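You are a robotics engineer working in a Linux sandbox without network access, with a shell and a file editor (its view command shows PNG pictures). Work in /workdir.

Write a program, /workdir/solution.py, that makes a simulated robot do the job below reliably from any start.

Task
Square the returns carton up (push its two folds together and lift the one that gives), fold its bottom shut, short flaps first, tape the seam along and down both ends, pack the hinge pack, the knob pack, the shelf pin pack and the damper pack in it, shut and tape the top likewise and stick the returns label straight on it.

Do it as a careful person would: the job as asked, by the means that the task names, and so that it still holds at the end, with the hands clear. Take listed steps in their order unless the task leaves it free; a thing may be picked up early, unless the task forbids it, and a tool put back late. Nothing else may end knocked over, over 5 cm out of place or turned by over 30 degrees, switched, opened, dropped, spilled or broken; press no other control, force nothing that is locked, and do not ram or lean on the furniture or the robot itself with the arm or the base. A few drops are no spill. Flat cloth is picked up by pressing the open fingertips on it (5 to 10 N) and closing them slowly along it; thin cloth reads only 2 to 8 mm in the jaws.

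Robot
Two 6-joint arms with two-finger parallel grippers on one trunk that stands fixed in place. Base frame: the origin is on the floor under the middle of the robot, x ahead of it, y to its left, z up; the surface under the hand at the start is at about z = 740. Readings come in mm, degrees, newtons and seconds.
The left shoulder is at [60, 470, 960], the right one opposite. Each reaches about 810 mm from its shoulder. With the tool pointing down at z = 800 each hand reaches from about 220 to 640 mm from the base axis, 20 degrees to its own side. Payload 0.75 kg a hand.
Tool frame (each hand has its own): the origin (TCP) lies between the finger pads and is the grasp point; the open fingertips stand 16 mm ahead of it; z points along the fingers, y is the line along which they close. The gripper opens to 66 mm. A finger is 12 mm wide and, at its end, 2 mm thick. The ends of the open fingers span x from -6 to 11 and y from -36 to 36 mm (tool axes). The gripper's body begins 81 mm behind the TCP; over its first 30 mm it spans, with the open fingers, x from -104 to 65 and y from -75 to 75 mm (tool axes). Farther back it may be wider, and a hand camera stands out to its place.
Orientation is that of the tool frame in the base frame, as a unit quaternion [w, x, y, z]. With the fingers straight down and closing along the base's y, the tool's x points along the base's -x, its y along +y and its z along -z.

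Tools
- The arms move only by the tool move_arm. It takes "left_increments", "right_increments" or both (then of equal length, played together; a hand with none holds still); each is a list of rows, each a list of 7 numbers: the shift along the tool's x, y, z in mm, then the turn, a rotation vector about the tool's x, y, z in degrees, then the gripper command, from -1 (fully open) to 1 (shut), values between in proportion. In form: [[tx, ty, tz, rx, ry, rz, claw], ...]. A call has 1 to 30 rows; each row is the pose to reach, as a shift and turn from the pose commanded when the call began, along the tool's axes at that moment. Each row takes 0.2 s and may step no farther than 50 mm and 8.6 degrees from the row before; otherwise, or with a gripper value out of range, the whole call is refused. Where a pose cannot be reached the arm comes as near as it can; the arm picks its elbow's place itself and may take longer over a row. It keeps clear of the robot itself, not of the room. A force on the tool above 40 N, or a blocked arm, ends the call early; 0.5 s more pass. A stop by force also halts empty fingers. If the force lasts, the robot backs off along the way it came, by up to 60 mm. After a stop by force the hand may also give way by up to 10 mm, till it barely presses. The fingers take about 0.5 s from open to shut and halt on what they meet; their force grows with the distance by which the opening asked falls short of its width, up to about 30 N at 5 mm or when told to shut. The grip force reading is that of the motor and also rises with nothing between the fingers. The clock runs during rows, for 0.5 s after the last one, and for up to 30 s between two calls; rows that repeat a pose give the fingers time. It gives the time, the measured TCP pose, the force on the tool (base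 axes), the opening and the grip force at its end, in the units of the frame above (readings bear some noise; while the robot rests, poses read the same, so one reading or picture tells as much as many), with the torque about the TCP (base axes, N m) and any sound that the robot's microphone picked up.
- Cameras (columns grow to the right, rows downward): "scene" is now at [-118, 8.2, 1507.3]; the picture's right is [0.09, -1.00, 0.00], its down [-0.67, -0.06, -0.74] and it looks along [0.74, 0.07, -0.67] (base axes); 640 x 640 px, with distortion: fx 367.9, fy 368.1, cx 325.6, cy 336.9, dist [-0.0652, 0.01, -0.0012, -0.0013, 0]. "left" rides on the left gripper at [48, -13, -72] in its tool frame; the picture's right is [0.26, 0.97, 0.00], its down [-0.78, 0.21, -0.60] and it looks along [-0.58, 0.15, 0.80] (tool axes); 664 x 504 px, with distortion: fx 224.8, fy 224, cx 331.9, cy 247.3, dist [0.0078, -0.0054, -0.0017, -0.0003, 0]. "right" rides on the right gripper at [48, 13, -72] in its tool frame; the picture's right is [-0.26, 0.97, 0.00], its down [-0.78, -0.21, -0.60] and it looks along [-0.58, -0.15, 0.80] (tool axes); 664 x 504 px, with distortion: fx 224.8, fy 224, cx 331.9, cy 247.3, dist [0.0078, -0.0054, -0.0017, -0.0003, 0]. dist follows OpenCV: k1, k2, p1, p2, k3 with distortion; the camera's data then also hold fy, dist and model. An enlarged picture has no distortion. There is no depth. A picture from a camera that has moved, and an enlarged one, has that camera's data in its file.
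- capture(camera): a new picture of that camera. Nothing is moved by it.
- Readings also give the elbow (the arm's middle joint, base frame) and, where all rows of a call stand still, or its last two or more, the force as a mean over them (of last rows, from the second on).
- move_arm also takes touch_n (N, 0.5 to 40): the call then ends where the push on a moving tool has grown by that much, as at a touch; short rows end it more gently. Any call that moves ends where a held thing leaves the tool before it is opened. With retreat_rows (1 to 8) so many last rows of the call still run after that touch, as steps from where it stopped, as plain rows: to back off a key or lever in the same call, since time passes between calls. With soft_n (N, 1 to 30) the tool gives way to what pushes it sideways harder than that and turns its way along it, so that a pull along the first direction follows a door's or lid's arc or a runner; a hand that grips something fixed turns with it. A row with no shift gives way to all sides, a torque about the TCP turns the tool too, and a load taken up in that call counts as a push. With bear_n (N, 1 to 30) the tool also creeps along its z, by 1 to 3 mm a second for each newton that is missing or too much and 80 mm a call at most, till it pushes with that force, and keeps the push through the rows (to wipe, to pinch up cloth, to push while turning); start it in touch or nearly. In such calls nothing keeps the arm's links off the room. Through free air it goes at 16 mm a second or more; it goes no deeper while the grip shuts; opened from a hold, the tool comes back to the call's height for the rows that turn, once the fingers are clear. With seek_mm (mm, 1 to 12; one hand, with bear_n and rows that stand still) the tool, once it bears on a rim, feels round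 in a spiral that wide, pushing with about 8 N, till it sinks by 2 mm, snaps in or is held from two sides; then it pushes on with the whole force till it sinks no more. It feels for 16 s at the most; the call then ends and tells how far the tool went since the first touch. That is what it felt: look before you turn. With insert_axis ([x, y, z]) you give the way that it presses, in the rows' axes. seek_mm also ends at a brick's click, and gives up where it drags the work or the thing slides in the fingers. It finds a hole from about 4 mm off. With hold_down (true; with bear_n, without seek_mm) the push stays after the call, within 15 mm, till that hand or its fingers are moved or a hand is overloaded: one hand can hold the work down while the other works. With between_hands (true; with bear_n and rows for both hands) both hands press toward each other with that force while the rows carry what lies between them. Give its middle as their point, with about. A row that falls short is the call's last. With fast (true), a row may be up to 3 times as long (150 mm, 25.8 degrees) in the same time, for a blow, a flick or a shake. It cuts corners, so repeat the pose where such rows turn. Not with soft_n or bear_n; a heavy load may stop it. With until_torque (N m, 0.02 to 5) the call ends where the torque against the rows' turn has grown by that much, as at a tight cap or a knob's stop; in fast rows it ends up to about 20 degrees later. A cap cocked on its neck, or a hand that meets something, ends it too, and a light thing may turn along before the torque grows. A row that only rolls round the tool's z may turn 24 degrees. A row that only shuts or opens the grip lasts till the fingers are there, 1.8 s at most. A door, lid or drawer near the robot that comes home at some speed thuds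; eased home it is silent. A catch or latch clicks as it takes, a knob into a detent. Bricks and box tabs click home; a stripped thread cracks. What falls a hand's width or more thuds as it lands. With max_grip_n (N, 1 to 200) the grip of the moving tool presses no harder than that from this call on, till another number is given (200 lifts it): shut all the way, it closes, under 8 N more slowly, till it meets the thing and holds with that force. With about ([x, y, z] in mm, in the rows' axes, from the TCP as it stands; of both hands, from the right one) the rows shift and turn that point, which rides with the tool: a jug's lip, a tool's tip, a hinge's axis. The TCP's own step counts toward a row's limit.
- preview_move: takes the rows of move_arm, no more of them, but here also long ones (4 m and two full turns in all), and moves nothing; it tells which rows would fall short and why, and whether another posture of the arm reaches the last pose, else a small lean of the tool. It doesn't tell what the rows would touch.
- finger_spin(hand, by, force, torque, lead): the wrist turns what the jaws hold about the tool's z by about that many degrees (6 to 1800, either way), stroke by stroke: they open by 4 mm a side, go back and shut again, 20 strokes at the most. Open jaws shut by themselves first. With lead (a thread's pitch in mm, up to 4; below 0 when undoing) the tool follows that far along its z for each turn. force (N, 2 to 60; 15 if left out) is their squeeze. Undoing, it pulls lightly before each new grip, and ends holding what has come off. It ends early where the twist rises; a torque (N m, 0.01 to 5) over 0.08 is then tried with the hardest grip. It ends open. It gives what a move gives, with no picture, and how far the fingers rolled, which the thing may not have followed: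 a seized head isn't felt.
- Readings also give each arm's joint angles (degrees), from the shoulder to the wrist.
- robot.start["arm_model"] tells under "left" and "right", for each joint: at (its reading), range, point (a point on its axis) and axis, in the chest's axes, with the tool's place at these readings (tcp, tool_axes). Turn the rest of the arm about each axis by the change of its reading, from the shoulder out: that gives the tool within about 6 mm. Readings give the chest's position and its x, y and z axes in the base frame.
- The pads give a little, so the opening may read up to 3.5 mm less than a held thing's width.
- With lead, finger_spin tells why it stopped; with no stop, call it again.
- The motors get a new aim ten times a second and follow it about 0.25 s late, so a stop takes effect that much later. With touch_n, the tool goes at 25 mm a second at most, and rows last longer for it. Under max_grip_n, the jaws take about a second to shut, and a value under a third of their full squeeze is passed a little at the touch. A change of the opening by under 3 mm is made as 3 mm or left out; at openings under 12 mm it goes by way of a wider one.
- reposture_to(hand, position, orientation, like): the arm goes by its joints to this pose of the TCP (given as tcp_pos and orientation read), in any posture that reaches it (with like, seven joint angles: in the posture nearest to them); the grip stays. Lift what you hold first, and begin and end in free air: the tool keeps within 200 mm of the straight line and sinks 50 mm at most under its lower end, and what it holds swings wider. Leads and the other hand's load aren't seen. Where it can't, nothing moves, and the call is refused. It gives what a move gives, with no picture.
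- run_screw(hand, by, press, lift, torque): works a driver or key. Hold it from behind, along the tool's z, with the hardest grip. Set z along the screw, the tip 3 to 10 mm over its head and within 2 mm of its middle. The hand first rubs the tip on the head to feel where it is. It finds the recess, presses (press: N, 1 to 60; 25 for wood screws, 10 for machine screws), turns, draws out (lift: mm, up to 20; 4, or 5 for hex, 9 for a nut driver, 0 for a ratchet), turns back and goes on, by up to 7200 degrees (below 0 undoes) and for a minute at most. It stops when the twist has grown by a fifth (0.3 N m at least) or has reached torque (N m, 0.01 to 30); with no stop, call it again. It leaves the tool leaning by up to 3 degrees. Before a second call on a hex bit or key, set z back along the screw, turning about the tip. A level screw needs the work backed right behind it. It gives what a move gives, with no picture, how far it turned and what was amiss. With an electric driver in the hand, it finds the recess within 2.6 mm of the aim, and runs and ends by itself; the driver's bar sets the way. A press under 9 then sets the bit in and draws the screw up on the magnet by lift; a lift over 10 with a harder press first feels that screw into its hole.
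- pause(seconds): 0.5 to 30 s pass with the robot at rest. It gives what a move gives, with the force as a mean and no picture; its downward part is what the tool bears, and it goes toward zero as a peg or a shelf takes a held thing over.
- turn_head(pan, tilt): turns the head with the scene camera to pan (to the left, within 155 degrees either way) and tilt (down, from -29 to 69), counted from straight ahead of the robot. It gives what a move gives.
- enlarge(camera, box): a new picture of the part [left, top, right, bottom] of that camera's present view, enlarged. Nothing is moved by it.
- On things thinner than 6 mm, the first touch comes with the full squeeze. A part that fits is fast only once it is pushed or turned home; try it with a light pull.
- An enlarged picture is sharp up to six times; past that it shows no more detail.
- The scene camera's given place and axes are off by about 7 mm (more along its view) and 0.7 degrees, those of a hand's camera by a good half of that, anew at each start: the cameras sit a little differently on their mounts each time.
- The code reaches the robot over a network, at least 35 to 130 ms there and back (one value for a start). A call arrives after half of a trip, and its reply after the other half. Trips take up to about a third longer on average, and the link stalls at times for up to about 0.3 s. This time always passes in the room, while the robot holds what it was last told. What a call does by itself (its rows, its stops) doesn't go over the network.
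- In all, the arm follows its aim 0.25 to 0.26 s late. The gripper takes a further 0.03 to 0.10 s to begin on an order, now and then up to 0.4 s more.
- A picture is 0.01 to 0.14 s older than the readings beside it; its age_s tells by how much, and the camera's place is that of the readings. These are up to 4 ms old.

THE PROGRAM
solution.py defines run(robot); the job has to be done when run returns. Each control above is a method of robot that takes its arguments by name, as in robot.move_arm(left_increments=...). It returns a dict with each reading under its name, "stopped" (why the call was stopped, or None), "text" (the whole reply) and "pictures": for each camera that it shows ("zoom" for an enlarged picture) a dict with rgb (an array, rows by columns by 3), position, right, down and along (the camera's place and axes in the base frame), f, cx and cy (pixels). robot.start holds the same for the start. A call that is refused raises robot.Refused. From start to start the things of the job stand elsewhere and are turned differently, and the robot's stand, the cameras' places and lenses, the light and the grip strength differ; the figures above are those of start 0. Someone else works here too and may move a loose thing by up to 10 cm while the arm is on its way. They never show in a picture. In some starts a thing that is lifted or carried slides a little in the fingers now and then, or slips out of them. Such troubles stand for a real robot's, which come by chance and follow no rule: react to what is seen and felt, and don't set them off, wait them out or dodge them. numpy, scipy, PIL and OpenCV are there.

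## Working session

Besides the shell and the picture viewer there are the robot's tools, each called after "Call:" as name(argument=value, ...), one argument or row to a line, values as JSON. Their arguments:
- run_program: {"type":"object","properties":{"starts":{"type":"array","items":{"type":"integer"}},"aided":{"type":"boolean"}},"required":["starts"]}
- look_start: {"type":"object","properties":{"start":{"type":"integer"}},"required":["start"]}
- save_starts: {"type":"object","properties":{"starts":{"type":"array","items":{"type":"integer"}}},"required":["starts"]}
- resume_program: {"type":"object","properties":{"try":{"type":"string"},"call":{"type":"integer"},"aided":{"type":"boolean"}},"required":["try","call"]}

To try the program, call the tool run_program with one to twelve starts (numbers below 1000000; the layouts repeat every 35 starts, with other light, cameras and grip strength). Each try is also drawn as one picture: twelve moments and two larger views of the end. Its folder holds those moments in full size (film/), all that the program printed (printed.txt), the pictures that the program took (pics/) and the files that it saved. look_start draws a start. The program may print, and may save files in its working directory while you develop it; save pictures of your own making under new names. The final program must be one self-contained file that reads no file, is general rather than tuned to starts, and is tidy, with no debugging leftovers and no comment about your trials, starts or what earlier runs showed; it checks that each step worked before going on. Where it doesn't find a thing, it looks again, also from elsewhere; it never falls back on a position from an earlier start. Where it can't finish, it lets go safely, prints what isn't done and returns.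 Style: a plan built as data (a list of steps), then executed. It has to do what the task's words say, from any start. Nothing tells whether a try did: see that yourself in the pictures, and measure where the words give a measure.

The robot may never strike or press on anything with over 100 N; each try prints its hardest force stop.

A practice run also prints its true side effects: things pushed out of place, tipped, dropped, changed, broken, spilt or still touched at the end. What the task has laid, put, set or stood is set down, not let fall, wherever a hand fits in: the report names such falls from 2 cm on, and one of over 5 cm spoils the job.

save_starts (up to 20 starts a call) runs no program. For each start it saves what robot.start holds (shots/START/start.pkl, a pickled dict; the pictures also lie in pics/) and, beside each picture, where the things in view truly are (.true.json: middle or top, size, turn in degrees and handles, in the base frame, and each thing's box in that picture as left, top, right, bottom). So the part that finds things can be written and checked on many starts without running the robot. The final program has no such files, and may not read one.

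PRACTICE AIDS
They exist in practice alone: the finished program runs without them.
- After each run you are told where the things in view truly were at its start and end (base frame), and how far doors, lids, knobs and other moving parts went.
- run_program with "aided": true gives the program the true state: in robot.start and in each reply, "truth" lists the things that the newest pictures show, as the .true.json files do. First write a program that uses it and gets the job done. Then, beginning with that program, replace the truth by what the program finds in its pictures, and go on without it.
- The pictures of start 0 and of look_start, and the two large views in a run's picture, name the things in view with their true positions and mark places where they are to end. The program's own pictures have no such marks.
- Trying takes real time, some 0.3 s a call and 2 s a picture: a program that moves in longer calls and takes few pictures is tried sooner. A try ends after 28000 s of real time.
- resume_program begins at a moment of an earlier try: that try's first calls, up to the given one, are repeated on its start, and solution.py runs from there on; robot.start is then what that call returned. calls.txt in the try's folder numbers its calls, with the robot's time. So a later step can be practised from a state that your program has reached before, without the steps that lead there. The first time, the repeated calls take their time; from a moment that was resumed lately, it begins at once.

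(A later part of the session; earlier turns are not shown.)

```bash
cd /workdir && ls && wc -l prog/* && cat prog/00* prog/10* prog/20*
```

```text
a1.py
a2.py
a3.py
a4.py
a5.py
a6.py
a7.py
a8.py
build.py
dev
dry.py
ed.py
kin.py
lab.py
last.sh
mk.py
mont.py
my
old
pick_views.py
pics
prog
runs
shots
solution.py
src
start0
tools.py
  143 prog/00_geometry.py
  164 prog/10_arm.py
  204 prog/20_vision.py
  110 prog/30_things.py
  240 prog/40_rig.py
  174 prog/50_job.py
  223 prog/60_carry.py
  273 prog/70_carton.py
  219 prog/80_tape.py
   73 prog/90_plan.py
 1823 total
"""Erects, tapes, packs, closes and labels a returns carton with two soft arms.

Lengths are in mm, angles in degrees and forces in N; places are in the base
frame unless a name says otherwise.  The job is the list of steps in PLAN, at
the end of the file.
"""
from itertools import chain, product

import cv2
import numpy as np
from scipy.ndimage import binary_fill_holes
from scipy.optimize import least_squares
from scipy.spatial.transform import Rotation


class Trouble(Exception):
    """A step did not have the effect that it should have."""


class Unreachable(Trouble):
    """An arm cannot take a pose, or finds no clear way to it."""


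# ------------------------------------------------------------------ geometry

X, Y, Z = np.eye(3)
TABLE = 740.0
CUBE = np.array([(x, y, z) for x in (-.5, .5) for y in (-.5, .5) for z in (-.5, .5)])


def vec(*numbers):
    return np.array(numbers, float)


def norm(v):
    return np.linalg.norm(v, axis=-1)


def unit(v):
    return np.asarray(v, float) / norm(v)


def sin(degrees):
    return np.sin(np.radians(degrees))


def cos(degrees):
    return np.cos(np.radians(degrees))


def angle_of(x, y):
    return np.degrees(np.arctan2(y, x))


def wrap(degrees, period=360):
    return (degrees + period / 2) % period - period / 2


def turn(rotation_vector):
    """Rotation matrix of a rotation vector."""
    return cv2.Rodrigues(np.radians(np.asarray(rotation_vector, float)))[0]


def turn_of(matrix):
    """Rotation vector of a rotation matrix."""
    return np.degrees(Rotation.from_matrix(matrix).as_rotvec())


def axes(z, x=None, y=None):
    """Rotation matrix with this z axis, and its x or y axis as near as can be to the one given."""
    z = unit(z)
    x = unit(np.cross(np.cross(z, x) if y is None else y, z))
    return np.column_stack([x, np.cross(z, x), z])


class Pose:
    """A place p and a rotation R.  pose @ other chains poses, pose @ points maps points."""

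    def __init__(self, p=(0, 0, 0), R=np.eye(3)):
        self.p, self.R = np.array(p, float), np.array(R, float)

    def __matmul__(self, other):
        if isinstance(other, Pose):
            return Pose(self @ other.p, self.R @ other.R)
        return self.p + np.asarray(other, float) @ self.R.T

    def __add__(self, shift):
        return Pose(self.p + shift, self.R)

    def __sub__(self, shift):
        return Pose(self.p - shift, self.R)

    @property
    def inverse(self):
        return Pose(-self.p @ self.R, self.R.T)

    @property
    def yaw(self):
        return angle_of(*self.R[:2, 0])

    def nudged(self, change):
        """Shifted by change[:3] and turned by change[3:], in its own axes."""
        return self @ Pose(change[:3], turn(change[3:]))

    def slid(self, change):
        """Shifted by change[:2] over the table and turned by change[2] about the vertical."""
        return Pose(self.p + (change[0], change[1], 0), turn(change[2] * Z) @ self.R)

    def swung(self, rotation_vector, about):
        """Turned about an axis through the point `about`."""
        R = turn(rotation_vector)
        return Pose(about + R @ (self.p - about), R @ self.R)

    def toward(self, other, share):
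        return Pose(self.p + share * (other.p - self.p), self.R @ turn(share * turn_of(self.R.T @ other.R)))


def placing(point, at, R):
    """The pose with rotation R that brings its own `point` to the place `at`."""
    return Pose(np.asarray(at, float) - R @ np.asarray(point, float), R)


def block(centre, size):
    """Corners of a box."""
    return np.asarray(centre, float) + CUBE * size


def drum(centre, radius, height, sides=24):
    """Corners of a prism that stands for an upright cylinder."""
    around = np.arange(sides) * 360 / sides
    rim = radius * np.column_stack([cos(around), sin(around), 0 * around])
    return np.asarray(centre, float) + np.vstack([rim - Z * height / 2, rim + Z * height / 2])


def box_distance(box, points):
    """Signed distance of points from a box, given as (pose of its middle, size)."""
    pose, size = box
    beyond = np.abs((points - pose.p) @ pose.R) - np.asarray(size) / 2
    return norm(np.maximum(beyond, 0)) + np.minimum(beyond.max(-1), 0)


def gap_to(boxes, points):
    return min((box_distance(box, points).min() for box in boxes), default=np.inf)
# ---------------------------------------------------------------------- arms

HANDS = ("left", "right")
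OPEN = 66.0
TIP = vec(3, 0, 15.5)  # the end of the shut fingers, in the tool frame
LINKS = [vec(0, 0, 0), vec(59.55, 0, 300), vec(0, 0, 200), vec(0, 0, 100), vec(0, 0, 104.7), vec(0, 0, 95.1)]
LIMITS = np.array([(-175, 175), (-104, 70), (16, 178), (-175, 175), (-105, 126), (-175, 175)], float)
LINK_WEIGHTS = [(1, vec(21, 0, 226), 7.7), (2, vec(0, 0, 106), 3.1), (3, vec(0, 0, 51), 4.0),
                (4, vec(0, 0, 47), 1.1), (5, vec(-12, 0, -15), 5.9)]
STIFFNESS = vec(1.08, 4.7, 4.0, 1.35, 1.5, 0.5)  # N m for each degree that a joint is off its aim
NOTHING = np.zeros((0, 4))
REST = vec(0, -15, 95, 0, 90, 0)  # a posture that leaves the table free


def other_hand(hand):
    return HANDS[hand == "left"]


def joint_turns(axis, degrees):
    """Rotation matrices about the y or z axis for an array of angles."""
    i, j = (0, 1) if axis == 2 else (2, 0)
    R = np.zeros(np.shape(degrees) + (3, 3))
    R[..., axis, axis] = 1
    R[..., i, i] = R[..., j, j] = cos(degrees)
    R[..., j, i] = sin(degrees)
    R[..., i, j] = -R[..., j, i]
    return R


class Arm:
    """One arm: its kinematics, what its readings are off by, and what it was last told.

    Joint angles are always as the motors read them; poses are where the tool truly is.
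    """

    def __init__(self, name):
        self.name = name
        self.side = 1 if name == "right" else -1
        self.shoulder = vec(60, -470 * self.side, 960)
        self.error = np.zeros(12)  # joint zeros, then shift and turn of the shoulder
        self.camera = None  # pose of the hand's camera in the tool frame
        self.joints = REST  # as last read
        self.goal = REST  # where they should be
        self.aim = REST  # what the motors were told, to get them there
        self.drift = np.zeros(6)  # the way that each joint last went, from -1 to 1
        self.effort = np.zeros(6)  # joint torques with which the tool is pressing
        self.opening, self.squeeze = OPEN, 200
        self.load = None  # (weight, its place in the tool frame)
        self.carried = NOTHING  # balls around what the hand holds, in the tool frame

    def chain(self, q):
        """Joint places (the last is the TCP), joint axes and link rotations for postures q."""
        places, joint_axes, links = [self.shoulder + 0 * q[..., :3]], [], []
        R = np.eye(3)
        for k, axis in enumerate((2, 1, 1, 2, 1, 2)):
            sign = self.side if axis == 2 else 1
            R = R @ joint_turns(axis, sign * q[..., k])
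            joint_axes.append(sign * R[..., axis])
            links.append(R)
            places.append(places[-1] + R @ LINKS[k])
        return np.array(places), np.array(joint_axes), links

    def nominal(self, q):
        places, _, links = self.chain(q)
        return Pose(places[-1], links[-1])

    def footing(self, error):
        return placing(self.shoulder, self.shoulder + error[6:9], turn(error[9:]))

    def pose_at(self, q, error=None):
        error = self.error if error is None else error
        return self.footing(error) @ self.nominal(q + error[:6])

    @property
    def pose(self):
        return self.pose_at(self.joints)

    @property
    def target(self):
        return self.pose_at(self.goal)

    def nominal_postures(self, pose):
        """The two wrist postures that give a pose; none if it is too far off."""
        wrist = pose.p - pose.R[:, 2] * (LINKS[4][2] + LINKS[5][2]) - self.shoulder
        upper, fore, span = norm(LINKS[1]), LINKS[2][2] + LINKS[3][2], norm(wrist)
        if not 20 < span < upper + fore:
            return []
        crook = angle_of(LINKS[1][2], LINKS[1][0])
        waist = angle_of(*wrist[:2])
        lift = np.degrees(np.arccos((upper ** 2 + span ** 2 - fore ** 2) / (2 * upper * span)))
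        shoulder = angle_of(wrist[2], norm(wrist[:2])) - lift - crook
        elbow = 180 + crook - np.degrees(np.arccos((upper ** 2 + fore ** 2 - span ** 2) / (2 * upper * fore)))
        M = (turn(waist * Z) @ turn((shoulder + elbow) * Y)).T @ pose.R
        roll, spin = angle_of(M[0, 2], M[1, 2]), angle_of(-M[2, 0], M[2, 1])
        bend = angle_of(M[2, 2], norm(M[:2, 2]))
        return [vec(self.side * waist, shoulder, elbow, self.side * wrap(roll + flip), sign * bend,
                    self.side * wrap(spin + flip)) for flip, sign in ((0, 1), (180, -1))]

    def postures(self, pose, margin=3):
        """The postures within the joints' ranges that bring the tool to a pose."""
        found = [q - self.error[:6] for q in self.nominal_postures(self.footing(self.error).inverse @ pose)]
        return [q for q in found if np.all((q > LIMITS[:, 0] + margin) & (q < LIMITS[:, 1] - margin))]

    def posture(self, pose, near):
        found = self.postures(pose)
        if not found:
            raise Unreachable(f"the {self.name} hand cannot reach {pose.p.round()}")
        return min(found, key=lambda q: np.abs(q - near).sum())

    def track(self, q, poses):
        """Postures, close together, that take the tool from posture q straight through the poses."""
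        way = [q]
        for pose in poses:
            start = self.pose_at(way[-1])
            count = int(max(norm(pose.p - start.p) / 12, norm(turn_of(start.R.T @ pose.R)) / 4)) + 1
            for k in range(count):
                way.append(self.posture(start.toward(pose, (k + 1) / count), way[-1]))
                if np.abs(way[-1] - way[-2]).max() > 35:
                    raise Unreachable(f"the {self.name} wrist would have to flip on the way")
        return np.array(way)

    def torques(self, q, force, at):
        """Joint torques of a force on the tool point `at`."""
        places, joint_axes, links = self.chain(q)
        return np.cross(joint_axes, places[-1] + links[-1] @ at - places[:-1]) @ force / 1000

    def lag(self, q, drift):
        """How far weight and friction keep the joints off their aim."""
        places, joint_axes, links = self.chain(q)
        own = np.zeros(6)
        for k, point, weight in LINK_WEIGHTS:
            lever = np.cross(joint_axes, places[k] + links[k] @ point - places[:-1])
            own[:k + 1] -= weight * lever[:k + 1, 2] / 1000
        extra = self.torques(q, -self.load[0] * Z, self.load[1]) if self.load else np.zeros(6)
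        sag = vec(0, .26, 0, 0, 0, 0) + vec(0, .12, .12, .75, .2, .5) * own + extra / STIFFNESS
        friction = vec(.12, .29, .1, .13, .12, .18) + vec(0, .08, .08, .15, .1, 0) * np.abs(own + extra)
        return sag - drift * friction

    def hand_balls(self, opening):
        """Balls (x, y, z, radius) that cover the hand, in the tool frame."""
        fingers = [(x, side * (opening / 2 + y), z, r) for side in (-1, 1)
                   for x, y, z, r in ((3, 1, 11, 4.5), (2, 4, -2, 8), (0, 8, -19, 13), (0, 13, -40, 17), (0, 13, -65, 18))]
        rail = [(x, y, -98, 18) for x in (-16, 16) for y in (-52, -26, 0, 26, 52)]
        rest = [(51, 13 * self.side, -76, 14), (-79, 0, -106, 29), (-45, 0, -115, 18),
                (0, 0, -135, 30), (0, 0, -168, 32), (0, 0, -200, 40)]
        return fingers + rail + rest

    def balls(self, q, opening=None, carried=None):
        """Centres (for each posture in q) and radii of balls that cover the hand, its load and the forearm."""
        places, _, links = self.chain(np.atleast_2d(q) + self.error[:6])
        hand = np.vstack([self.hand_balls(self.opening if opening is None else opening),
                          self.carried if carried is None else carried])
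        along = np.linspace(0, .88, 8)[:, None]
        centres = np.concatenate([places[-1][:, None] + hand[:, :3] @ links[-1].transpose(0, 2, 1),
                                  places[2][:, None] * (1 - along) + places[4][:, None] * along], axis=1)
        return self.footing(self.error) @ centres, np.r_[hand[:, 3], np.full(len(along), 36)]


class Press(Pose):
    """A waypoint at which the tool's point `at` is also to press with a force."""

    def __init__(self, pose, force, at=TIP):
        super().__init__(pose.p, pose.R)
        self.force, self.at = np.asarray(force, float), at
# -------------------------------------------------------------------- vision

COLOURS = {  # hue from, hue to, saturation from, saturation to; after white balance
    "card": (24, 38, .23, .6), "tape": (22, 35, .57, 1), "brown": (20, 38, .23, 1), "warm": (-12, 36, .36, 1),
    "yellow": (37, 50, .4, 1), "red": (-12, 14, .36, 1), "green": (115, 150, .22, 1), "blue": (205, 226, .32, 1),
}


class View:
    """A picture with its camera.  Shapes are lists of convex solids, each an array of corners."""

    def __init__(self, picture, balance=None):
        frame = np.column_stack([picture["right"], picture["down"], picture["along"]])
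        self.told = self.pose = Pose(picture["position"], Rotation.from_matrix(frame).as_matrix())
        self.lens = np.array([[picture["f"], 0, picture["cx"]],
                              [0, picture.get("fy", picture["f"]), picture["cy"]], [0, 0, 1]])
        self.distortion = np.array(picture.get("dist", np.zeros(5)), float)
        self.rgb = picture["rgb"]
        self.balance = self.grey() if balance is None else balance
        even = cv2.GaussianBlur((self.rgb / self.balance / 255).astype(np.float32), (0, 0), .7)
        self.hue, self.saturation, self.value = cv2.split(cv2.cvtColor(even, cv2.COLOR_RGB2HSV))
        self.masks = {}

    def grey(self):
        """The camera's colour cast, from the many grey pixels."""
        pixels = self.rgb.reshape(-1, 3)[::7].astype(float)
        level = pixels.mean(1)
        plain = (level > 60) & (pixels.max(1) < 250) & (np.ptp(pixels, axis=1) < .3 * level)
        return np.median(pixels[plain] / level[plain, None], axis=0) if plain.sum() > 100 else np.ones(3)

    def mask(self, colour):
        """From 0 to 1 for each pixel: how far it has this colour."""
        if colour not in self.masks:
            if colour == "dark":
                found = (self.value < .27) & (self.saturation < .3) | (self.value < .1)
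            elif colour == "white":
                table = self.pixels([(x, y, TABLE) for x in range(280, 620, 15) for y in range(-600, 330, 15)])
                value = self.sample(self.value * (self.saturation < .15), table)
                found = (self.saturation < .2) & (self.value > 1.2 * np.median(np.r_[value[value > .28], .5]))
                found = binary_fill_holes(found)
            else:
                first, last, pale, deep = COLOURS[colour]
                found = (((self.hue - first) % 360 < last - first) & (self.value > .1)
                         & (self.saturation > pale) & (self.saturation <= deep))
            self.masks[colour] = cv2.GaussianBlur(found.astype(np.float32), (0, 0), .8)
        return self.masks[colour]

    def pixels(self, points):
        seen = (np.asarray(points, float) - self.pose.p) @ self.pose.R
        depth = np.maximum(seen[..., 2], 5)
        x, y = seen[..., 0] / depth, seen[..., 1] / depth
        k1, k2, p1, p2, _ = self.distortion
        r2 = np.minimum(x * x + y * y, 3.5)
        gain = 1 + k1 * r2 + k2 * r2 ** 2
        bent = np.stack([x * gain + 2 * p1 * x * y + p2 * (r2 + 2 * x * x),
                         y * gain + p1 * (r2 + 2 * y * y) + 2 * p2 * x * y], -1)
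        return bent * self.lens.diagonal()[:2] + self.lens[:2, 2]

    def on_level(self, pixels, z):
        """Where the rays through these pixels meet the level z."""
        flat = cv2.undistortPoints(np.asarray(pixels, float).reshape(-1, 1, 2), self.lens, self.distortion)[:, 0]
        rays = np.column_stack([flat, np.ones(len(flat))]) @ self.pose.R.T
        return self.pose.p + rays * (z - self.pose.p[2]) / np.minimum(rays[:, 2:], -1e-3)

    @staticmethod
    def sample(image, pixels, outside=0.0):
        grid = np.clip(pixels, -1e4, 1e4).astype(np.float32).reshape(-1, pixels.shape[-2], 2)
        values = cv2.remap(image, grid[..., 0], grid[..., 1], cv2.INTER_LINEAR, borderValue=outside)
        return values.reshape(pixels.shape[:-1])

    def silhouette(self, shape):
        image = np.zeros(self.value.shape, np.uint8)
        for solid in shape:
            corners = np.round(np.clip(self.pixels(solid), -5000, 5000) * 8).astype(np.int32)
            cv2.fillConvexPoly(image, cv2.convexHull(corners), 1, shift=3)
        return image > 0

    def outline(self, shape, step):
        """Points on a shape's outline: (the two corners they lie between, share, pixel, outward normal)."""
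        corners = np.vstack(shape)
        at, depth = self.pixels(corners), (corners - self.pose.p) @ self.pose.R[:, 2]
        hulls, rows, first = [], [], 0
        for owner, solid in enumerate(shape):
            hull = first + cv2.convexHull(at[first:first + len(solid)].astype(np.float32), returnPoints=False).ravel()
            hulls.append(hull)
            first += len(solid)
            for a, b in zip(hull, np.roll(hull, -1)):
                count = min(int(norm(at[a] - at[b]) / step + .5), 60) if depth[hull].min() > 15 else 0
                rows += [(a, b, owner, (k + .5) / count) for k in range(count)]
        rows = np.array(rows).reshape(-1, 4)
        ends, owners, share = rows[:, :2].astype(int), rows[:, 2], rows[:, 3:]
        pixel = self.pixels(corners[ends[:, 0]] * (1 - share) + corners[ends[:, 1]] * share)
        edge = at[ends[:, 1]] - at[ends[:, 0]]
        normal = edge[:, ::-1] * (1, -1) / norm(edge)[:, None]
        free = np.all((pixel > 3) & (pixel < np.array(self.value.shape[::-1]) - 4), axis=1)
        slot = 7 * self.lens[0, 0] / depth[ends].mean(1)[:, None]
        for owner, hull in enumerate(hulls):
            side = np.roll(at[hull], -1, 0) - at[hull]
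            for beyond in (.5, slot):
                ray = (pixel + normal * beyond)[:, None] - at[hull]
                free &= (owners == owner) | np.any(ray[..., 0] * side[:, 1] >= ray[..., 1] * side[:, 0], axis=1)
        return ends[free], share[free], pixel[free], normal[free]

    def match(self, shape, colour, reach, step=6):
        """A shape's outline points, moved to the nearest edge of the colour; hidden ones are left out."""
        ends, share, pixel, normal = self.outline(shape, step)
        if not len(pixel):
            return ends, share, pixel, normal
        offsets = np.arange(-reach - 3, reach + 4.)
        line = pixel[:, None] + normal[:, None] * offsets[:, None]
        inside = self.sample(self.mask(colour), line)
        hidden = self.sample(self.mask("dark"), line + 4 * normal[:, None], 1.0)
        edge = (inside[:, 1:-6] > .5) & (inside[:, 3:-4] >= .5) & (inside[:, 4:-3] < .5) & (inside[:, 7:] < .5)
        row, column = np.arange(len(pixel)), np.argmin(np.where(edge, np.abs(offsets[3:-4] + .5), 1e9), axis=1)
        good = edge[row, column] & ((hidden[row, column + 3] < .3) | (colour == "white"))
        before, after = inside[row, column + 3], inside[row, column + 4]
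        offset = offsets[column + 3] + (before - .5) / np.maximum(before - after, 1e-3)
        return ends[good], share[good], (pixel + normal * offset[:, None])[good], normal[good]

    def misfit(self, shape, match):
        """Distances in pixels between a shape's outline and the edges matched to it."""
        ends, share, pixel, normal = match
        corners = np.vstack(shape)
        return ((self.pixels(corners[ends[:, 0]] * (1 - share) + corners[ends[:, 1]] * share) - pixel) * normal).sum(1)

    def agreement(self, shape, colour):
        """From 0 to 1: how well a shape covers the patch of its colour, as far as the arms don't hide it."""
        inside = self.silhouette(shape)
        reach = int(np.sqrt(inside.sum()) / 4) + 1
        around = (cv2.dilate(inside.astype(np.uint8), np.ones((reach, reach))) > 0) & (self.mask("dark") < .5)
        seen = self.mask(colour) > .5
        return (inside & seen).sum() / max(((inside | seen) & around).sum(), inside.sum() / 2, 1)

    def shows(self, colour, points):
        """For each point, whether the picture has this colour there."""
        return self.sample(self.mask(colour), self.pixels(points)) > .5

    def blobs(self, colour, convex=False):
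        """Patches of a colour with their holes filled, the largest first."""
        found = cv2.morphologyEx((self.mask(colour) > .5).astype(np.uint8), cv2.MORPH_CLOSE, np.ones((3, 3)))
        outlines = cv2.findContours(found, cv2.RETR_EXTERNAL, cv2.CHAIN_APPROX_SIMPLE)[0]
        outlines = sorted(map(cv2.convexHull, outlines) if convex else outlines, key=cv2.contourArea, reverse=True)
        return [cv2.drawContours(np.zeros_like(found), [outline], 0, 1, -1) > 0
                for outline in outlines[:12] if cv2.contourArea(outline) > 60]


def fit_outlines(sights, spread, reaches=(16, 10, 6, 3), start=None):
    """Finds the numbers x for which the shapes lie on the edges that the pictures show.

    sights(x) lists (view, shape, colour) and may also move the views' cameras;
    spread tells how far from 0 each number is expected to be.
    Gives x, the number of edge points that fit, and how uncertain each number is.
    """
    spread = np.asarray(spread, float)
    x = np.zeros(len(spread)) if start is None else start
    for reach in reaches:
        matches = [view.match(shape, colour, reach) for view, shape, colour in sights(x)]
        scale = reach / 3

        def errors(trial):
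            gaps = [view.misfit(shape, match) for (view, shape, _), match in zip(sights(trial), matches)]
            gaps = np.concatenate(gaps) / scale
            return np.r_[np.sign(gaps) * np.sqrt(np.log1p(gaps ** 2)), trial / spread]

        result = least_squares(errors, x, x_scale=spread, max_nfev=6, method="trf")
        x = result.x
    doubt = np.sqrt(np.linalg.inv(result.jac.T @ result.jac).diagonal())
    return x, int(np.sum(np.abs(result.fun[:-len(x)]) < 1)), doubt


def moved(pose, shape):
    return [pose @ solid for solid in shape]


def find_on_table(view, shape, colour, rest, yaws, seed=None, anchor=(0, 0, 0), dim=(), last=None):
    """The pose of a thing that lies as `rest` does, but anywhere on the table; None if it isn't seen.

    Each patch of the colour `seed` is tried as the place of the thing's point `anchor`.
    The picture has to be dim at the thing's points `dim`.  `last` is where it was last seen.
    """
    dark, best = view.mask("dark") > .5, (.6, None)
    patches = view.blobs(colour, convex=len(shape) == 1)
    for blob in view.blobs(seed) if seed else patches:
        place = view.on_level(np.argwhere(blob).mean(0)[::-1], (rest @ anchor)[2])[0]
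        if not (100 < place[0] < 800 and -900 < place[1] < 700):
            continue
        guesses = [placing(anchor, place, turn(yaw * Z) @ rest.R) for yaw in yaws] + [last] * bool(last)
        shadows = [view.silhouette(moved(guess, shape)) for guess in guesses]
        if not .15 < blob.sum() / max(shadows[0].sum(), 1) < 2.5:
            continue

        def overlap(shadow):
            seen = np.any([blob] + [p for p in patches if (p & shadow).sum() > .5 * p.sum()], axis=0)
            return (shadow & seen).sum() / ((shadow | seen).sum() - .7 * (shadow & dark & ~seen).sum())

        guess = guesses[np.argmax([overlap(shadow) for shadow in shadows])]
        wide = int(np.clip(np.sqrt(blob.sum()) / 5, 6, 40))
        change = fit_outlines(lambda x: [(view, moved(guess.slid(x), shape), colour)], (40, 40, 30),
                              (wide, wide, wide // 2, 4, 3))[0]
        pose = guess.slid(change)
        score = overlap(view.silhouette(moved(pose, shape)))
        if score > best[0] and (not dim or view.sample(view.value, view.pixels(pose @ dim), 1.0).max() < .42):
            best = score, pose
    return best[1]
```

```bash
cd /workdir && cat prog/30* prog/40*
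```

```text
# -------------------------------------------------------------------- things

LENGTH, WIDTH, HEIGHT, CARD, FLAP = 240.0, 170.0, 101.0, 3.6, 86.5  # of the carton, inside
END, SIDE, TOP = vec(LENGTH, WIDTH, HEIGHT) / 2 + CARD  # its outer faces, from its middle
FLAT = 2.0  # the angle between the walls of the flat carton
LYING = axes(-X, x=-Y)  # on a long wall, with its bottom toward the robot

PACKS = {  # colour, size
    "hinge pack": ("blue", vec(95, 55, 38)),
    "knob pack": ("green", vec(80, 50, 36)),
    "shelf pin pack": ("yellow", vec(65, 45, 30)),
    "damper pack": ("red", vec(75, 45, 32)),
}

# The gun's frame: origin in the roller's middle, x from the handle to the nose, z along the roller.
ROLLER, ROLL = 12.0, 54.3  # radii
ROLL_AT, HANDLE_AT, HANDLE = vec(-105, 58.3, 0), vec(-230, 31.5, 0), vec(129.4, 20.4, 30.6)
GUN_SHAPE = [np.vstack([block(HANDLE_AT, HANDLE - 5 * (1 - e)) for e in np.eye(3)]), drum(ROLL_AT, ROLL, 48)]
GUN_LEVEL = TABLE + 29

LABEL = vec(114, 76, .4)  # its x runs from the free end into the feeder
LABEL_SHAPE = [block((0, 0, 0), LABEL)]
LABEL_LEVEL = TABLE + 75

FINGER = np.array([(-1.4, 0, 15.2), (8, 0, 15.2), (-1.4, 2, 15.2), (8, 2, 15.2),
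                   (-14.3, 3.2, -22), (12, 3.2, -22), (-10, 17.6, -22), (15.8, 17.6, -22)]) + Y * OPEN / 2

FURNITURE = {
    "table": [(Pose((600, 0, TABLE - 100)), (1200, 2400, 200))],
    "stand": [(Pose((-125, 0, 770)), (600, 1240, 110))] + [(Pose((40, y, 880)), (190, 170, 200)) for y in (470, -470)],
}


class Carton:
    """The carton as it lies or stands on the table.

    Its frame has the origin in the middle, x along the long walls and z toward the end that is worked on.
    `corner` is the angle between its walls.  `upper` holds the angles of the flaps at that end, going
    round from the one at -y, and `lower` that of all the others; a flap's angle is 90 when it is shut.
    """

    def __init__(self, pose, corner=90.0, upper=0.0, lower=0.0):
        self.corner, self.upper, self.lower = corner, upper + np.zeros(4), lower
        self.lying = pose.R[2, 2] < .5
        height = CARD + WIDTH / 2 * sin(corner) if self.lying else HEIGHT / 2 + (CARD if lower else FLAP) - .8
        self.pose = Pose((*pose.p[:2], TABLE + height), pose.R)

    def but(self, **changes):
        return Carton(**{**dict(pose=self.pose, corner=self.corner, upper=self.upper, lower=self.lower), **changes})

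    def changed(self, change):
        return Carton(self.pose.slid(change[:3]), self.corner + change[3], self.upper + change[4:], self.lower)

    @property
    def plates(self):
        """Walls and flaps as boxes."""
        slant = vec(cos(self.corner), sin(self.corner), 0)
        folds = [(a * LENGTH * X + b * WIDTH * slant) / 2 for a, b in ((-1, -1), (1, -1), (1, 1), (-1, 1))]
        plates = []
        for k, (start, end) in enumerate(zip(folds, folds[1:] + folds[:1])):
            wall = self.pose @ Pose((start + end) / 2, turn(angle_of(*(end - start)[:2]) * Z)) @ Pose(-Y * CARD / 2)
            length, height = norm(end - start), HEIGHT - 2 * CARD * (k % 2)
            plates.append((wall, (length, CARD, height)))
            for up, fold in ((1, self.upper[k]), (-1, self.lower)):
                hinge = wall @ Pose(up * Z * height / 2, turn(-up * fold * X))
                plates.append((hinge @ Pose(up * Z * FLAP / 2), (length - 6, CARD, FLAP)))
        return plates

    @property
    def shape(self):
        return [pose @ (CUBE * size) for pose, size in self.plates]

    def fitted(self, views):
        """The carton nearest to this one that has the outline which the views show."""
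        flaps = np.where(self.lying | (self.upper > 85), .5, 20)
        spread = np.r_[25, 25, 12, .2 if self.corner < 5 else 12 if self.lying else 5, flaps]
        return self.changed(fit_outlines(lambda x: [(view, self.changed(x).shape, "brown") for view in views],
                                         spread, (24, 14, 7, 3))[0])

    def sought(self, view):
        """A carton like this one, wherever in the view it is; None if there is none."""
        pose = find_on_table(view, moved(self.pose.inverse, self.shape), "brown", self.pose, range(-80, 81, 10))
        return pose and self.but(pose=pose)


LOOKS = {  # how find_on_table knows each thing
    **{name: dict(shape=[block((0, 0, 0), size)], colour=colour, rest=Pose(Z * (TABLE + size[2] / 2)),
                  yaws=range(0, 180, 15)) for name, (colour, size) in PACKS.items()},
    "tape gun": dict(shape=GUN_SHAPE, colour="warm", rest=Pose(Z * GUN_LEVEL), yaws=range(0, 360, 8),
                     seed="tape", anchor=ROLL_AT),
    "label": dict(shape=LABEL_SHAPE, colour="white", rest=Pose(Z * LABEL_LEVEL), yaws=range(-75, 76, 15),
                  dim=[(10, -49, 0), (10, 49, 0), (71, 0, 0)]),
}

BULKS = {  # boxes (middle, size) that cover each thing, in its own frame
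    "tape gun": [(ROLL_AT, (104, 52, 54)), (ROLL_AT, (52, 104, 54)), (ROLL_AT, (82, 82, 54)),
                 (HANDLE_AT, HANDLE), ((-25, 12, 0), (80, 52, 54))],
    "label": [((26, 0, -37.5), (122, 122, 76)), ((0, 0, -3), (116, 80, 8))],
    **{name: [((0, 0, 0), size)] for name, (_, size) in PACKS.items()},
}

LOADS = {  # for each thing that is carried: its weight, where that acts, and balls (x, y, z, radius) that cover it
    "tape gun": (4, vec(-120, 50, 0), np.array(
        [(0, 0, z, 15) for z in (-15, 0, 15)] + [(-30, 15, z, 22) for z in (-9, 9)]
        + [(*(ROLL_AT + 28 * vec(cos(a), sin(a), 0)), 30) for a in range(0, 360, 60)]
        + [(x, 33, 0, 19) for x in range(-280, -160, 28)])),
    "label": (0, vec(0, 0, 0), np.array([(x, y, -5, 8) for x in (-50, 0, 50) for y in (-32, 32)])),
    **{name: (1.2, vec(0, 0, 0), np.array([(*(size * (x, y, z)), 0) for x in (-.5, 0, .5) for y in (-.5, 0, .5)
                                           for z in (-.5, .5)])) for name, (_, size) in PACKS.items()},
}
# ----------------------------------------------------------------- the robot

class Rig:
    """Moves the two arms through true poses and takes pictures with true camera poses."""

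    def __init__(self, robot):
        self.robot = robot
        self.arms = {hand: Arm(hand) for hand in HANDS}
        self.left, self.right = self.arms["left"], self.arms["right"]
        self.obstacles = dict(FURNITURE)
        self.head_error = np.zeros(6)
        self.overview = None  # the last whole view of the scene camera
        self.last_view = None
        self.heard = ""  # the sounds since this was last emptied
        self.chance = np.random.default_rng(0)
        self.read(robot.start)
        for arm in self.arms.values():
            arm.goal = arm.aim = arm.joints

    def call(self, control, **arguments):
        reply = getattr(self.robot, control)(**arguments)
        self.read(reply)
        self.heard += str(reply.get("heard", ""))
        return reply

    def read(self, reply):
        if "left_tcp_pos" not in reply:
            return
        self.readings = {key: value for key, value in reply.items() if key != "pictures"}
        for hand, arm in self.arms.items():
            rough = np.delete(reply[hand + "_joint angles"], 2)
            told = Pose(reply[hand + "_tcp_pos"], Rotation.from_quat(np.roll(reply[hand + "_orientation"], -1)).as_matrix())
            finer = [q for q in arm.nominal_postures(told) if np.abs(q - rough).max() < .5]
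            arm.joints = (finer[0] + rough) / 2 if finer else rough

    def width(self, hand):
        return self.readings[hand + "_gripper_width"]

    # Moving

    def relax(self, hand):
        """Aims an arm at where it is, so that it presses on nothing and its aim is known exactly."""
        arm = self.arms[hand]
        arm.goal, arm.effort, arm.drift = arm.joints, np.zeros(6), np.zeros(6)
        arm.aim = arm.joints - arm.lag(arm.joints, arm.drift)
        pose = arm.nominal(arm.aim)
        try:
            self.call("reposture_to", hand=hand, position=pose.p.tolist(), like=np.insert(arm.aim, 2, 0).tolist(),
                      orientation=np.roll(Rotation.from_matrix(pose.R).as_quat(), 1).tolist())
        except self.robot.Refused:
            arm.aim = arm.joints

    def play(self, rows, opening=None, **options):
        """Sends rows of motor aims to the arms, whose fingers go evenly to `opening` meanwhile.

        Raises Trouble if the robot stops short.
        """
        arguments = {}
        for hand, aims in rows.items():
            arm = self.arms[hand]
            steps = [arm.nominal(arm.aim).inverse @ arm.nominal(aim) for aim in aims]
            widths = np.linspace(arm.opening, arm.opening if opening is None else opening, len(aims) + 1)[1:]
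            arm.opening = widths[-1]
            arguments[hand + "_increments"] = [np.r_[step.p, turn_of(step.R), 1 - 2 * width / OPEN].tolist()
                                               for step, width in zip(steps, widths)]
        reply = self.call("move_arm", **arguments, **options)
        reason = reply["stopped"] or next((key for key in reply if "out of reach" in key), None)
        for hand, aims in rows.items():
            self.arms[hand].aim = aims[-1]
        if reason:
            for hand in HANDS:
                self.relax(hand)
            raise Trouble(f"a move ended early ({reason})")

    def move(self, speed=150, dwell=0, opening=None, **paths):
        """Takes one or both hands through waypoints, in step with each other.

        A waypoint is a Pose or a Press, reached on a straight line, or a posture, reached by the joints.
        """
        paths = {hand: path if isinstance(path, list) else [path] for hand, path in paths.items()}
        states = {hand: [np.r_[self.arms[hand].goal, self.arms[hand].effort]] for hand in paths}
        for k in range(max(map(len, paths.values()))):
            legs = {hand: self.leg(self.arms[hand], states[hand][-1], path[min(k, len(path) - 1)])
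                    for hand, path in paths.items()}
            shares = np.linspace(0, 1, max(map(len, legs.values())))[1:]
            for hand, leg in legs.items():
                states[hand] += list(resample(leg, np.linspace(0, 1, len(leg)), shares))
        states = {hand: np.array(way) for hand, way in states.items()}
        clock = np.r_[0, np.cumsum(np.max([self.rows_for(self.arms[hand], way, speed)
                                           for hand, way in states.items()], axis=0))]
        calls = int(clock[-1] / (26 - dwell)) + 1
        for k in range(calls):
            times = clock[-1] / calls * (k + eased(clock[-1] / calls))
            rows = {hand: [self.aim_for(self.arms[hand], state) for state in resample(way, clock, times)]
                    for hand, way in states.items()}
            self.play({hand: aims + aims[-1:] * dwell * (k == calls - 1) for hand, aims in rows.items()}, opening)

    @staticmethod
    def leg(arm, state, waypoint):
        """Postures and pressing torques, side by side, from a state to a waypoint."""
        if isinstance(waypoint, np.ndarray):
            way = np.linspace(state[:6], waypoint, int(np.abs(waypoint - state[:6]).max() / 2) + 2)
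        else:
            way = arm.track(state[:6], [waypoint])
        effort = arm.torques(way[-1], waypoint.force, waypoint.at) if isinstance(waypoint, Press) else np.zeros(6)
        return np.hstack([way, np.linspace(state[6:], effort, len(way))])

    @staticmethod
    def rows_for(arm, states, speed):
        """How many rows of 0.2 s each step between states is to take."""
        aims = states[:, :6] + states[:, 6:] / STIFFNESS
        places, _, links = arm.chain(aims)
        turned = norm(turn_of(links[-1][:-1].transpose(0, 2, 1) @ links[-1][1:]))
        return np.max([norm(np.diff(places[-1], axis=0)) / min(speed / 5, 32), turned / min(speed / 12, 6.2),
                       np.abs(np.diff(aims, axis=0)).max(1) / 12], axis=0) + 1e-6

    @staticmethod
    def aim_for(arm, state):
        """The motor aim that brings the joints to a state against weight and friction."""
        arm.drift = np.clip(arm.drift + np.clip((state[:6] - arm.goal) / .15, -1.2, 1.2), -1, 1)
        arm.goal, arm.effort = state[:6], state[6:]
        aim = arm.goal - arm.lag(arm.goal, arm.drift) + arm.effort / STIFFNESS
        return np.clip(aim, LIMITS[:, 0] + .5, LIMITS[:, 1] - .5)

    def grip(self, force=200, **openings):
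        """Sets the opening of one or both hands."""
        if all((self.arms[hand].opening, self.arms[hand].squeeze) == (openings[hand], force) for hand in openings):
            return
        for hand, opening in openings.items():
            self.arms[hand].opening, self.arms[hand].squeeze = opening, force
        self.play({hand: [self.arms[hand].aim] * 3 for hand in openings}, max_grip_n=force)

    # Keeping clear

    def clearance(self, hand, postures, ignore=(), opening=None, carried=None):
        """For each posture, the least distance of the arm from the obstacles and from the other arm."""
        centres, radii = self.arms[hand].balls(postures, opening, carried)
        gaps = [box_distance(box, centres) for name, boxes in self.obstacles.items() if name not in ignore
                for box in boxes]
        for other in self.arms.values():
            if other.name != hand and other.name not in ignore:
                others, other_radii = other.balls(other.goal)
                gaps.append((norm(centres[:, :, None] - others[0]) - other_radii).min(-1) - 10)
        return (np.min(gaps, axis=0) - radii).min(-1)

    def way_is_clear(self, hand, corners, margin=28):
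        """Whether a way through postures keeps a margin, or near its ends as much as they have."""
        way = np.vstack([np.linspace(a, b, int(np.abs(b - a).max() / 3) + 2) for a, b in zip(corners, corners[1:])])
        centres = self.arms[hand].balls(way)[0]
        gone = np.r_[0, np.cumsum(norm(np.diff(centres, axis=0)).max(1))]
        gaps = self.clearance(hand, way)
        needed = np.minimum(gaps[0] - 2 + .1 * gone, gaps[-1] - 2 + .1 * (gone[-1] - gone))
        return np.all(gaps > np.minimum(needed, margin))

    def route(self, hand, end):
        """Postures that lead an arm clear of everything to the posture `end`."""
        arm = self.arms[hand]

        def raised(q, height, back):
            pose = arm.pose_at(q)
            above = arm.postures(pose + height * (Z - back * pose.R[:, 2]))
            near = [p for p in above if np.abs(p - q).max() < 70]
            return near[0] if near else np.clip(q - vec(0, height / 8, 0, 0, 0, 0), *(LIMITS + (4, -4)).T)

        start = arm.goal
        vias = [[]] + [[raised(start, height, first), raised(end, height, last)]
                       for height, first, last in product((50, 100, 170, 250), (0, .4), (0, .4))]
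        for spread in np.repeat((10, 20, 30, 45), 100):
            pair = [q + self.chance.normal(size=6) * spread * vec(.8, .7, .7, 1, 1, 1) - vec(.4, .6, 0, 0, 0, 0) * spread
                    for q in (start, end)]
            vias.append([np.clip(q, *(LIMITS + (4, -4)).T) for q in pair])
        for via in vias:
            if self.way_is_clear(hand, [start, *via, end]):
                return [*via, end]
        raise Unreachable(f"the {hand} arm has no clear way to {arm.pose_at(end).p.round()}")

    def posture_for(self, hand, poses):
        """A posture at the first pose from which the arm can go on through the others."""
        arm = self.arms[hand]
        for q in sorted(arm.postures(poses[0]), key=lambda q: abs(q[3]) + .3 * np.abs(q - arm.goal).max()):
            try:
                arm.track(q, poses[1:])
                return q
            except Unreachable:
                continue
        raise Unreachable(f"the {hand} hand cannot work at {poses[-1].p.round()}")

    def room_for(self, hand, poses, ignore=(), opening=None, carried=None):
        """The least distance from the obstacles of a hand that follows these poses; very low if it cannot."""
        arm = self.arms[hand]
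        if not all(arm.postures(pose, margin=10) for pose in poses[::-1]):
            return -np.inf
        try:
            way = arm.track(self.posture_for(hand, poses), poses[1:])
        except Unreachable:
            return -np.inf
        if len(way) > 1 and np.abs(way[:, 4]).min() < 7:  # the wrist would be straight, where it spins
            return -np.inf
        return self.clearance(hand, way, HANDS + tuple(ignore), opening, carried).min()

    def travel(self, hand, goal, then=(), opening=None):
        """Takes a hand through free air to a posture, or to a pose from which it can follow `then`."""
        arm = self.arms[hand]
        end = goal if isinstance(goal, np.ndarray) else self.posture_for(hand, [goal, *then])
        other = self.arms[other_hand(hand)]
        if not other.effort.any() and self.clearance(hand, end, ignore=self.obstacles)[0] < 10:
            self.move(speed=200, **{other.name: self.route(other.name, REST)})
        if np.abs(end - arm.goal).max() > .05 or opening not in (None, arm.opening):
            self.move(speed=200, opening=opening, **{hand: self.route(hand, end)})

    # Looking

    def look(self, camera="scene", at=None, span=500):
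        """A new view; with `at`, of the scene camera enlarged to show `span` mm around that place."""
        if at is None:
            view = View(self.call("capture", camera=camera)["pictures"][camera])
        else:
            whole = self.overview
            size = len(whole.value)
            half = min(span / 2 * whole.lens[0, 0] / (whole.pose.inverse @ at)[2], size / 2)
            middle = np.clip(whole.pixels(at), half, size - half)
            box = [int(edge) for edge in np.r_[middle - half, middle + half]]
            view = View(self.call("enlarge", camera=camera, box=box)["pictures"]["zoom"], whole.balance)
        if camera == "scene":
            view.pose = view.told.nudged(self.head_error)
            self.overview = view if at is None else self.overview
        elif self.arms[camera].camera:
            view.pose = self.arms[camera].pose @ self.arms[camera].camera
        self.last_view = view
        return view


def resample(rows, times, new_times):
    return np.column_stack([np.interp(new_times, times, column) for column in np.transpose(rows)])


def eased(rows):
    """Shares of a way that takes this many rows at full speed, with a gentle start and stop."""
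    speeds = np.r_[.5, np.ones(int(np.ceil(max(rows - 1.3, 0)))), .55, .25]
    return np.cumsum(speeds) / speeds.sum()
```

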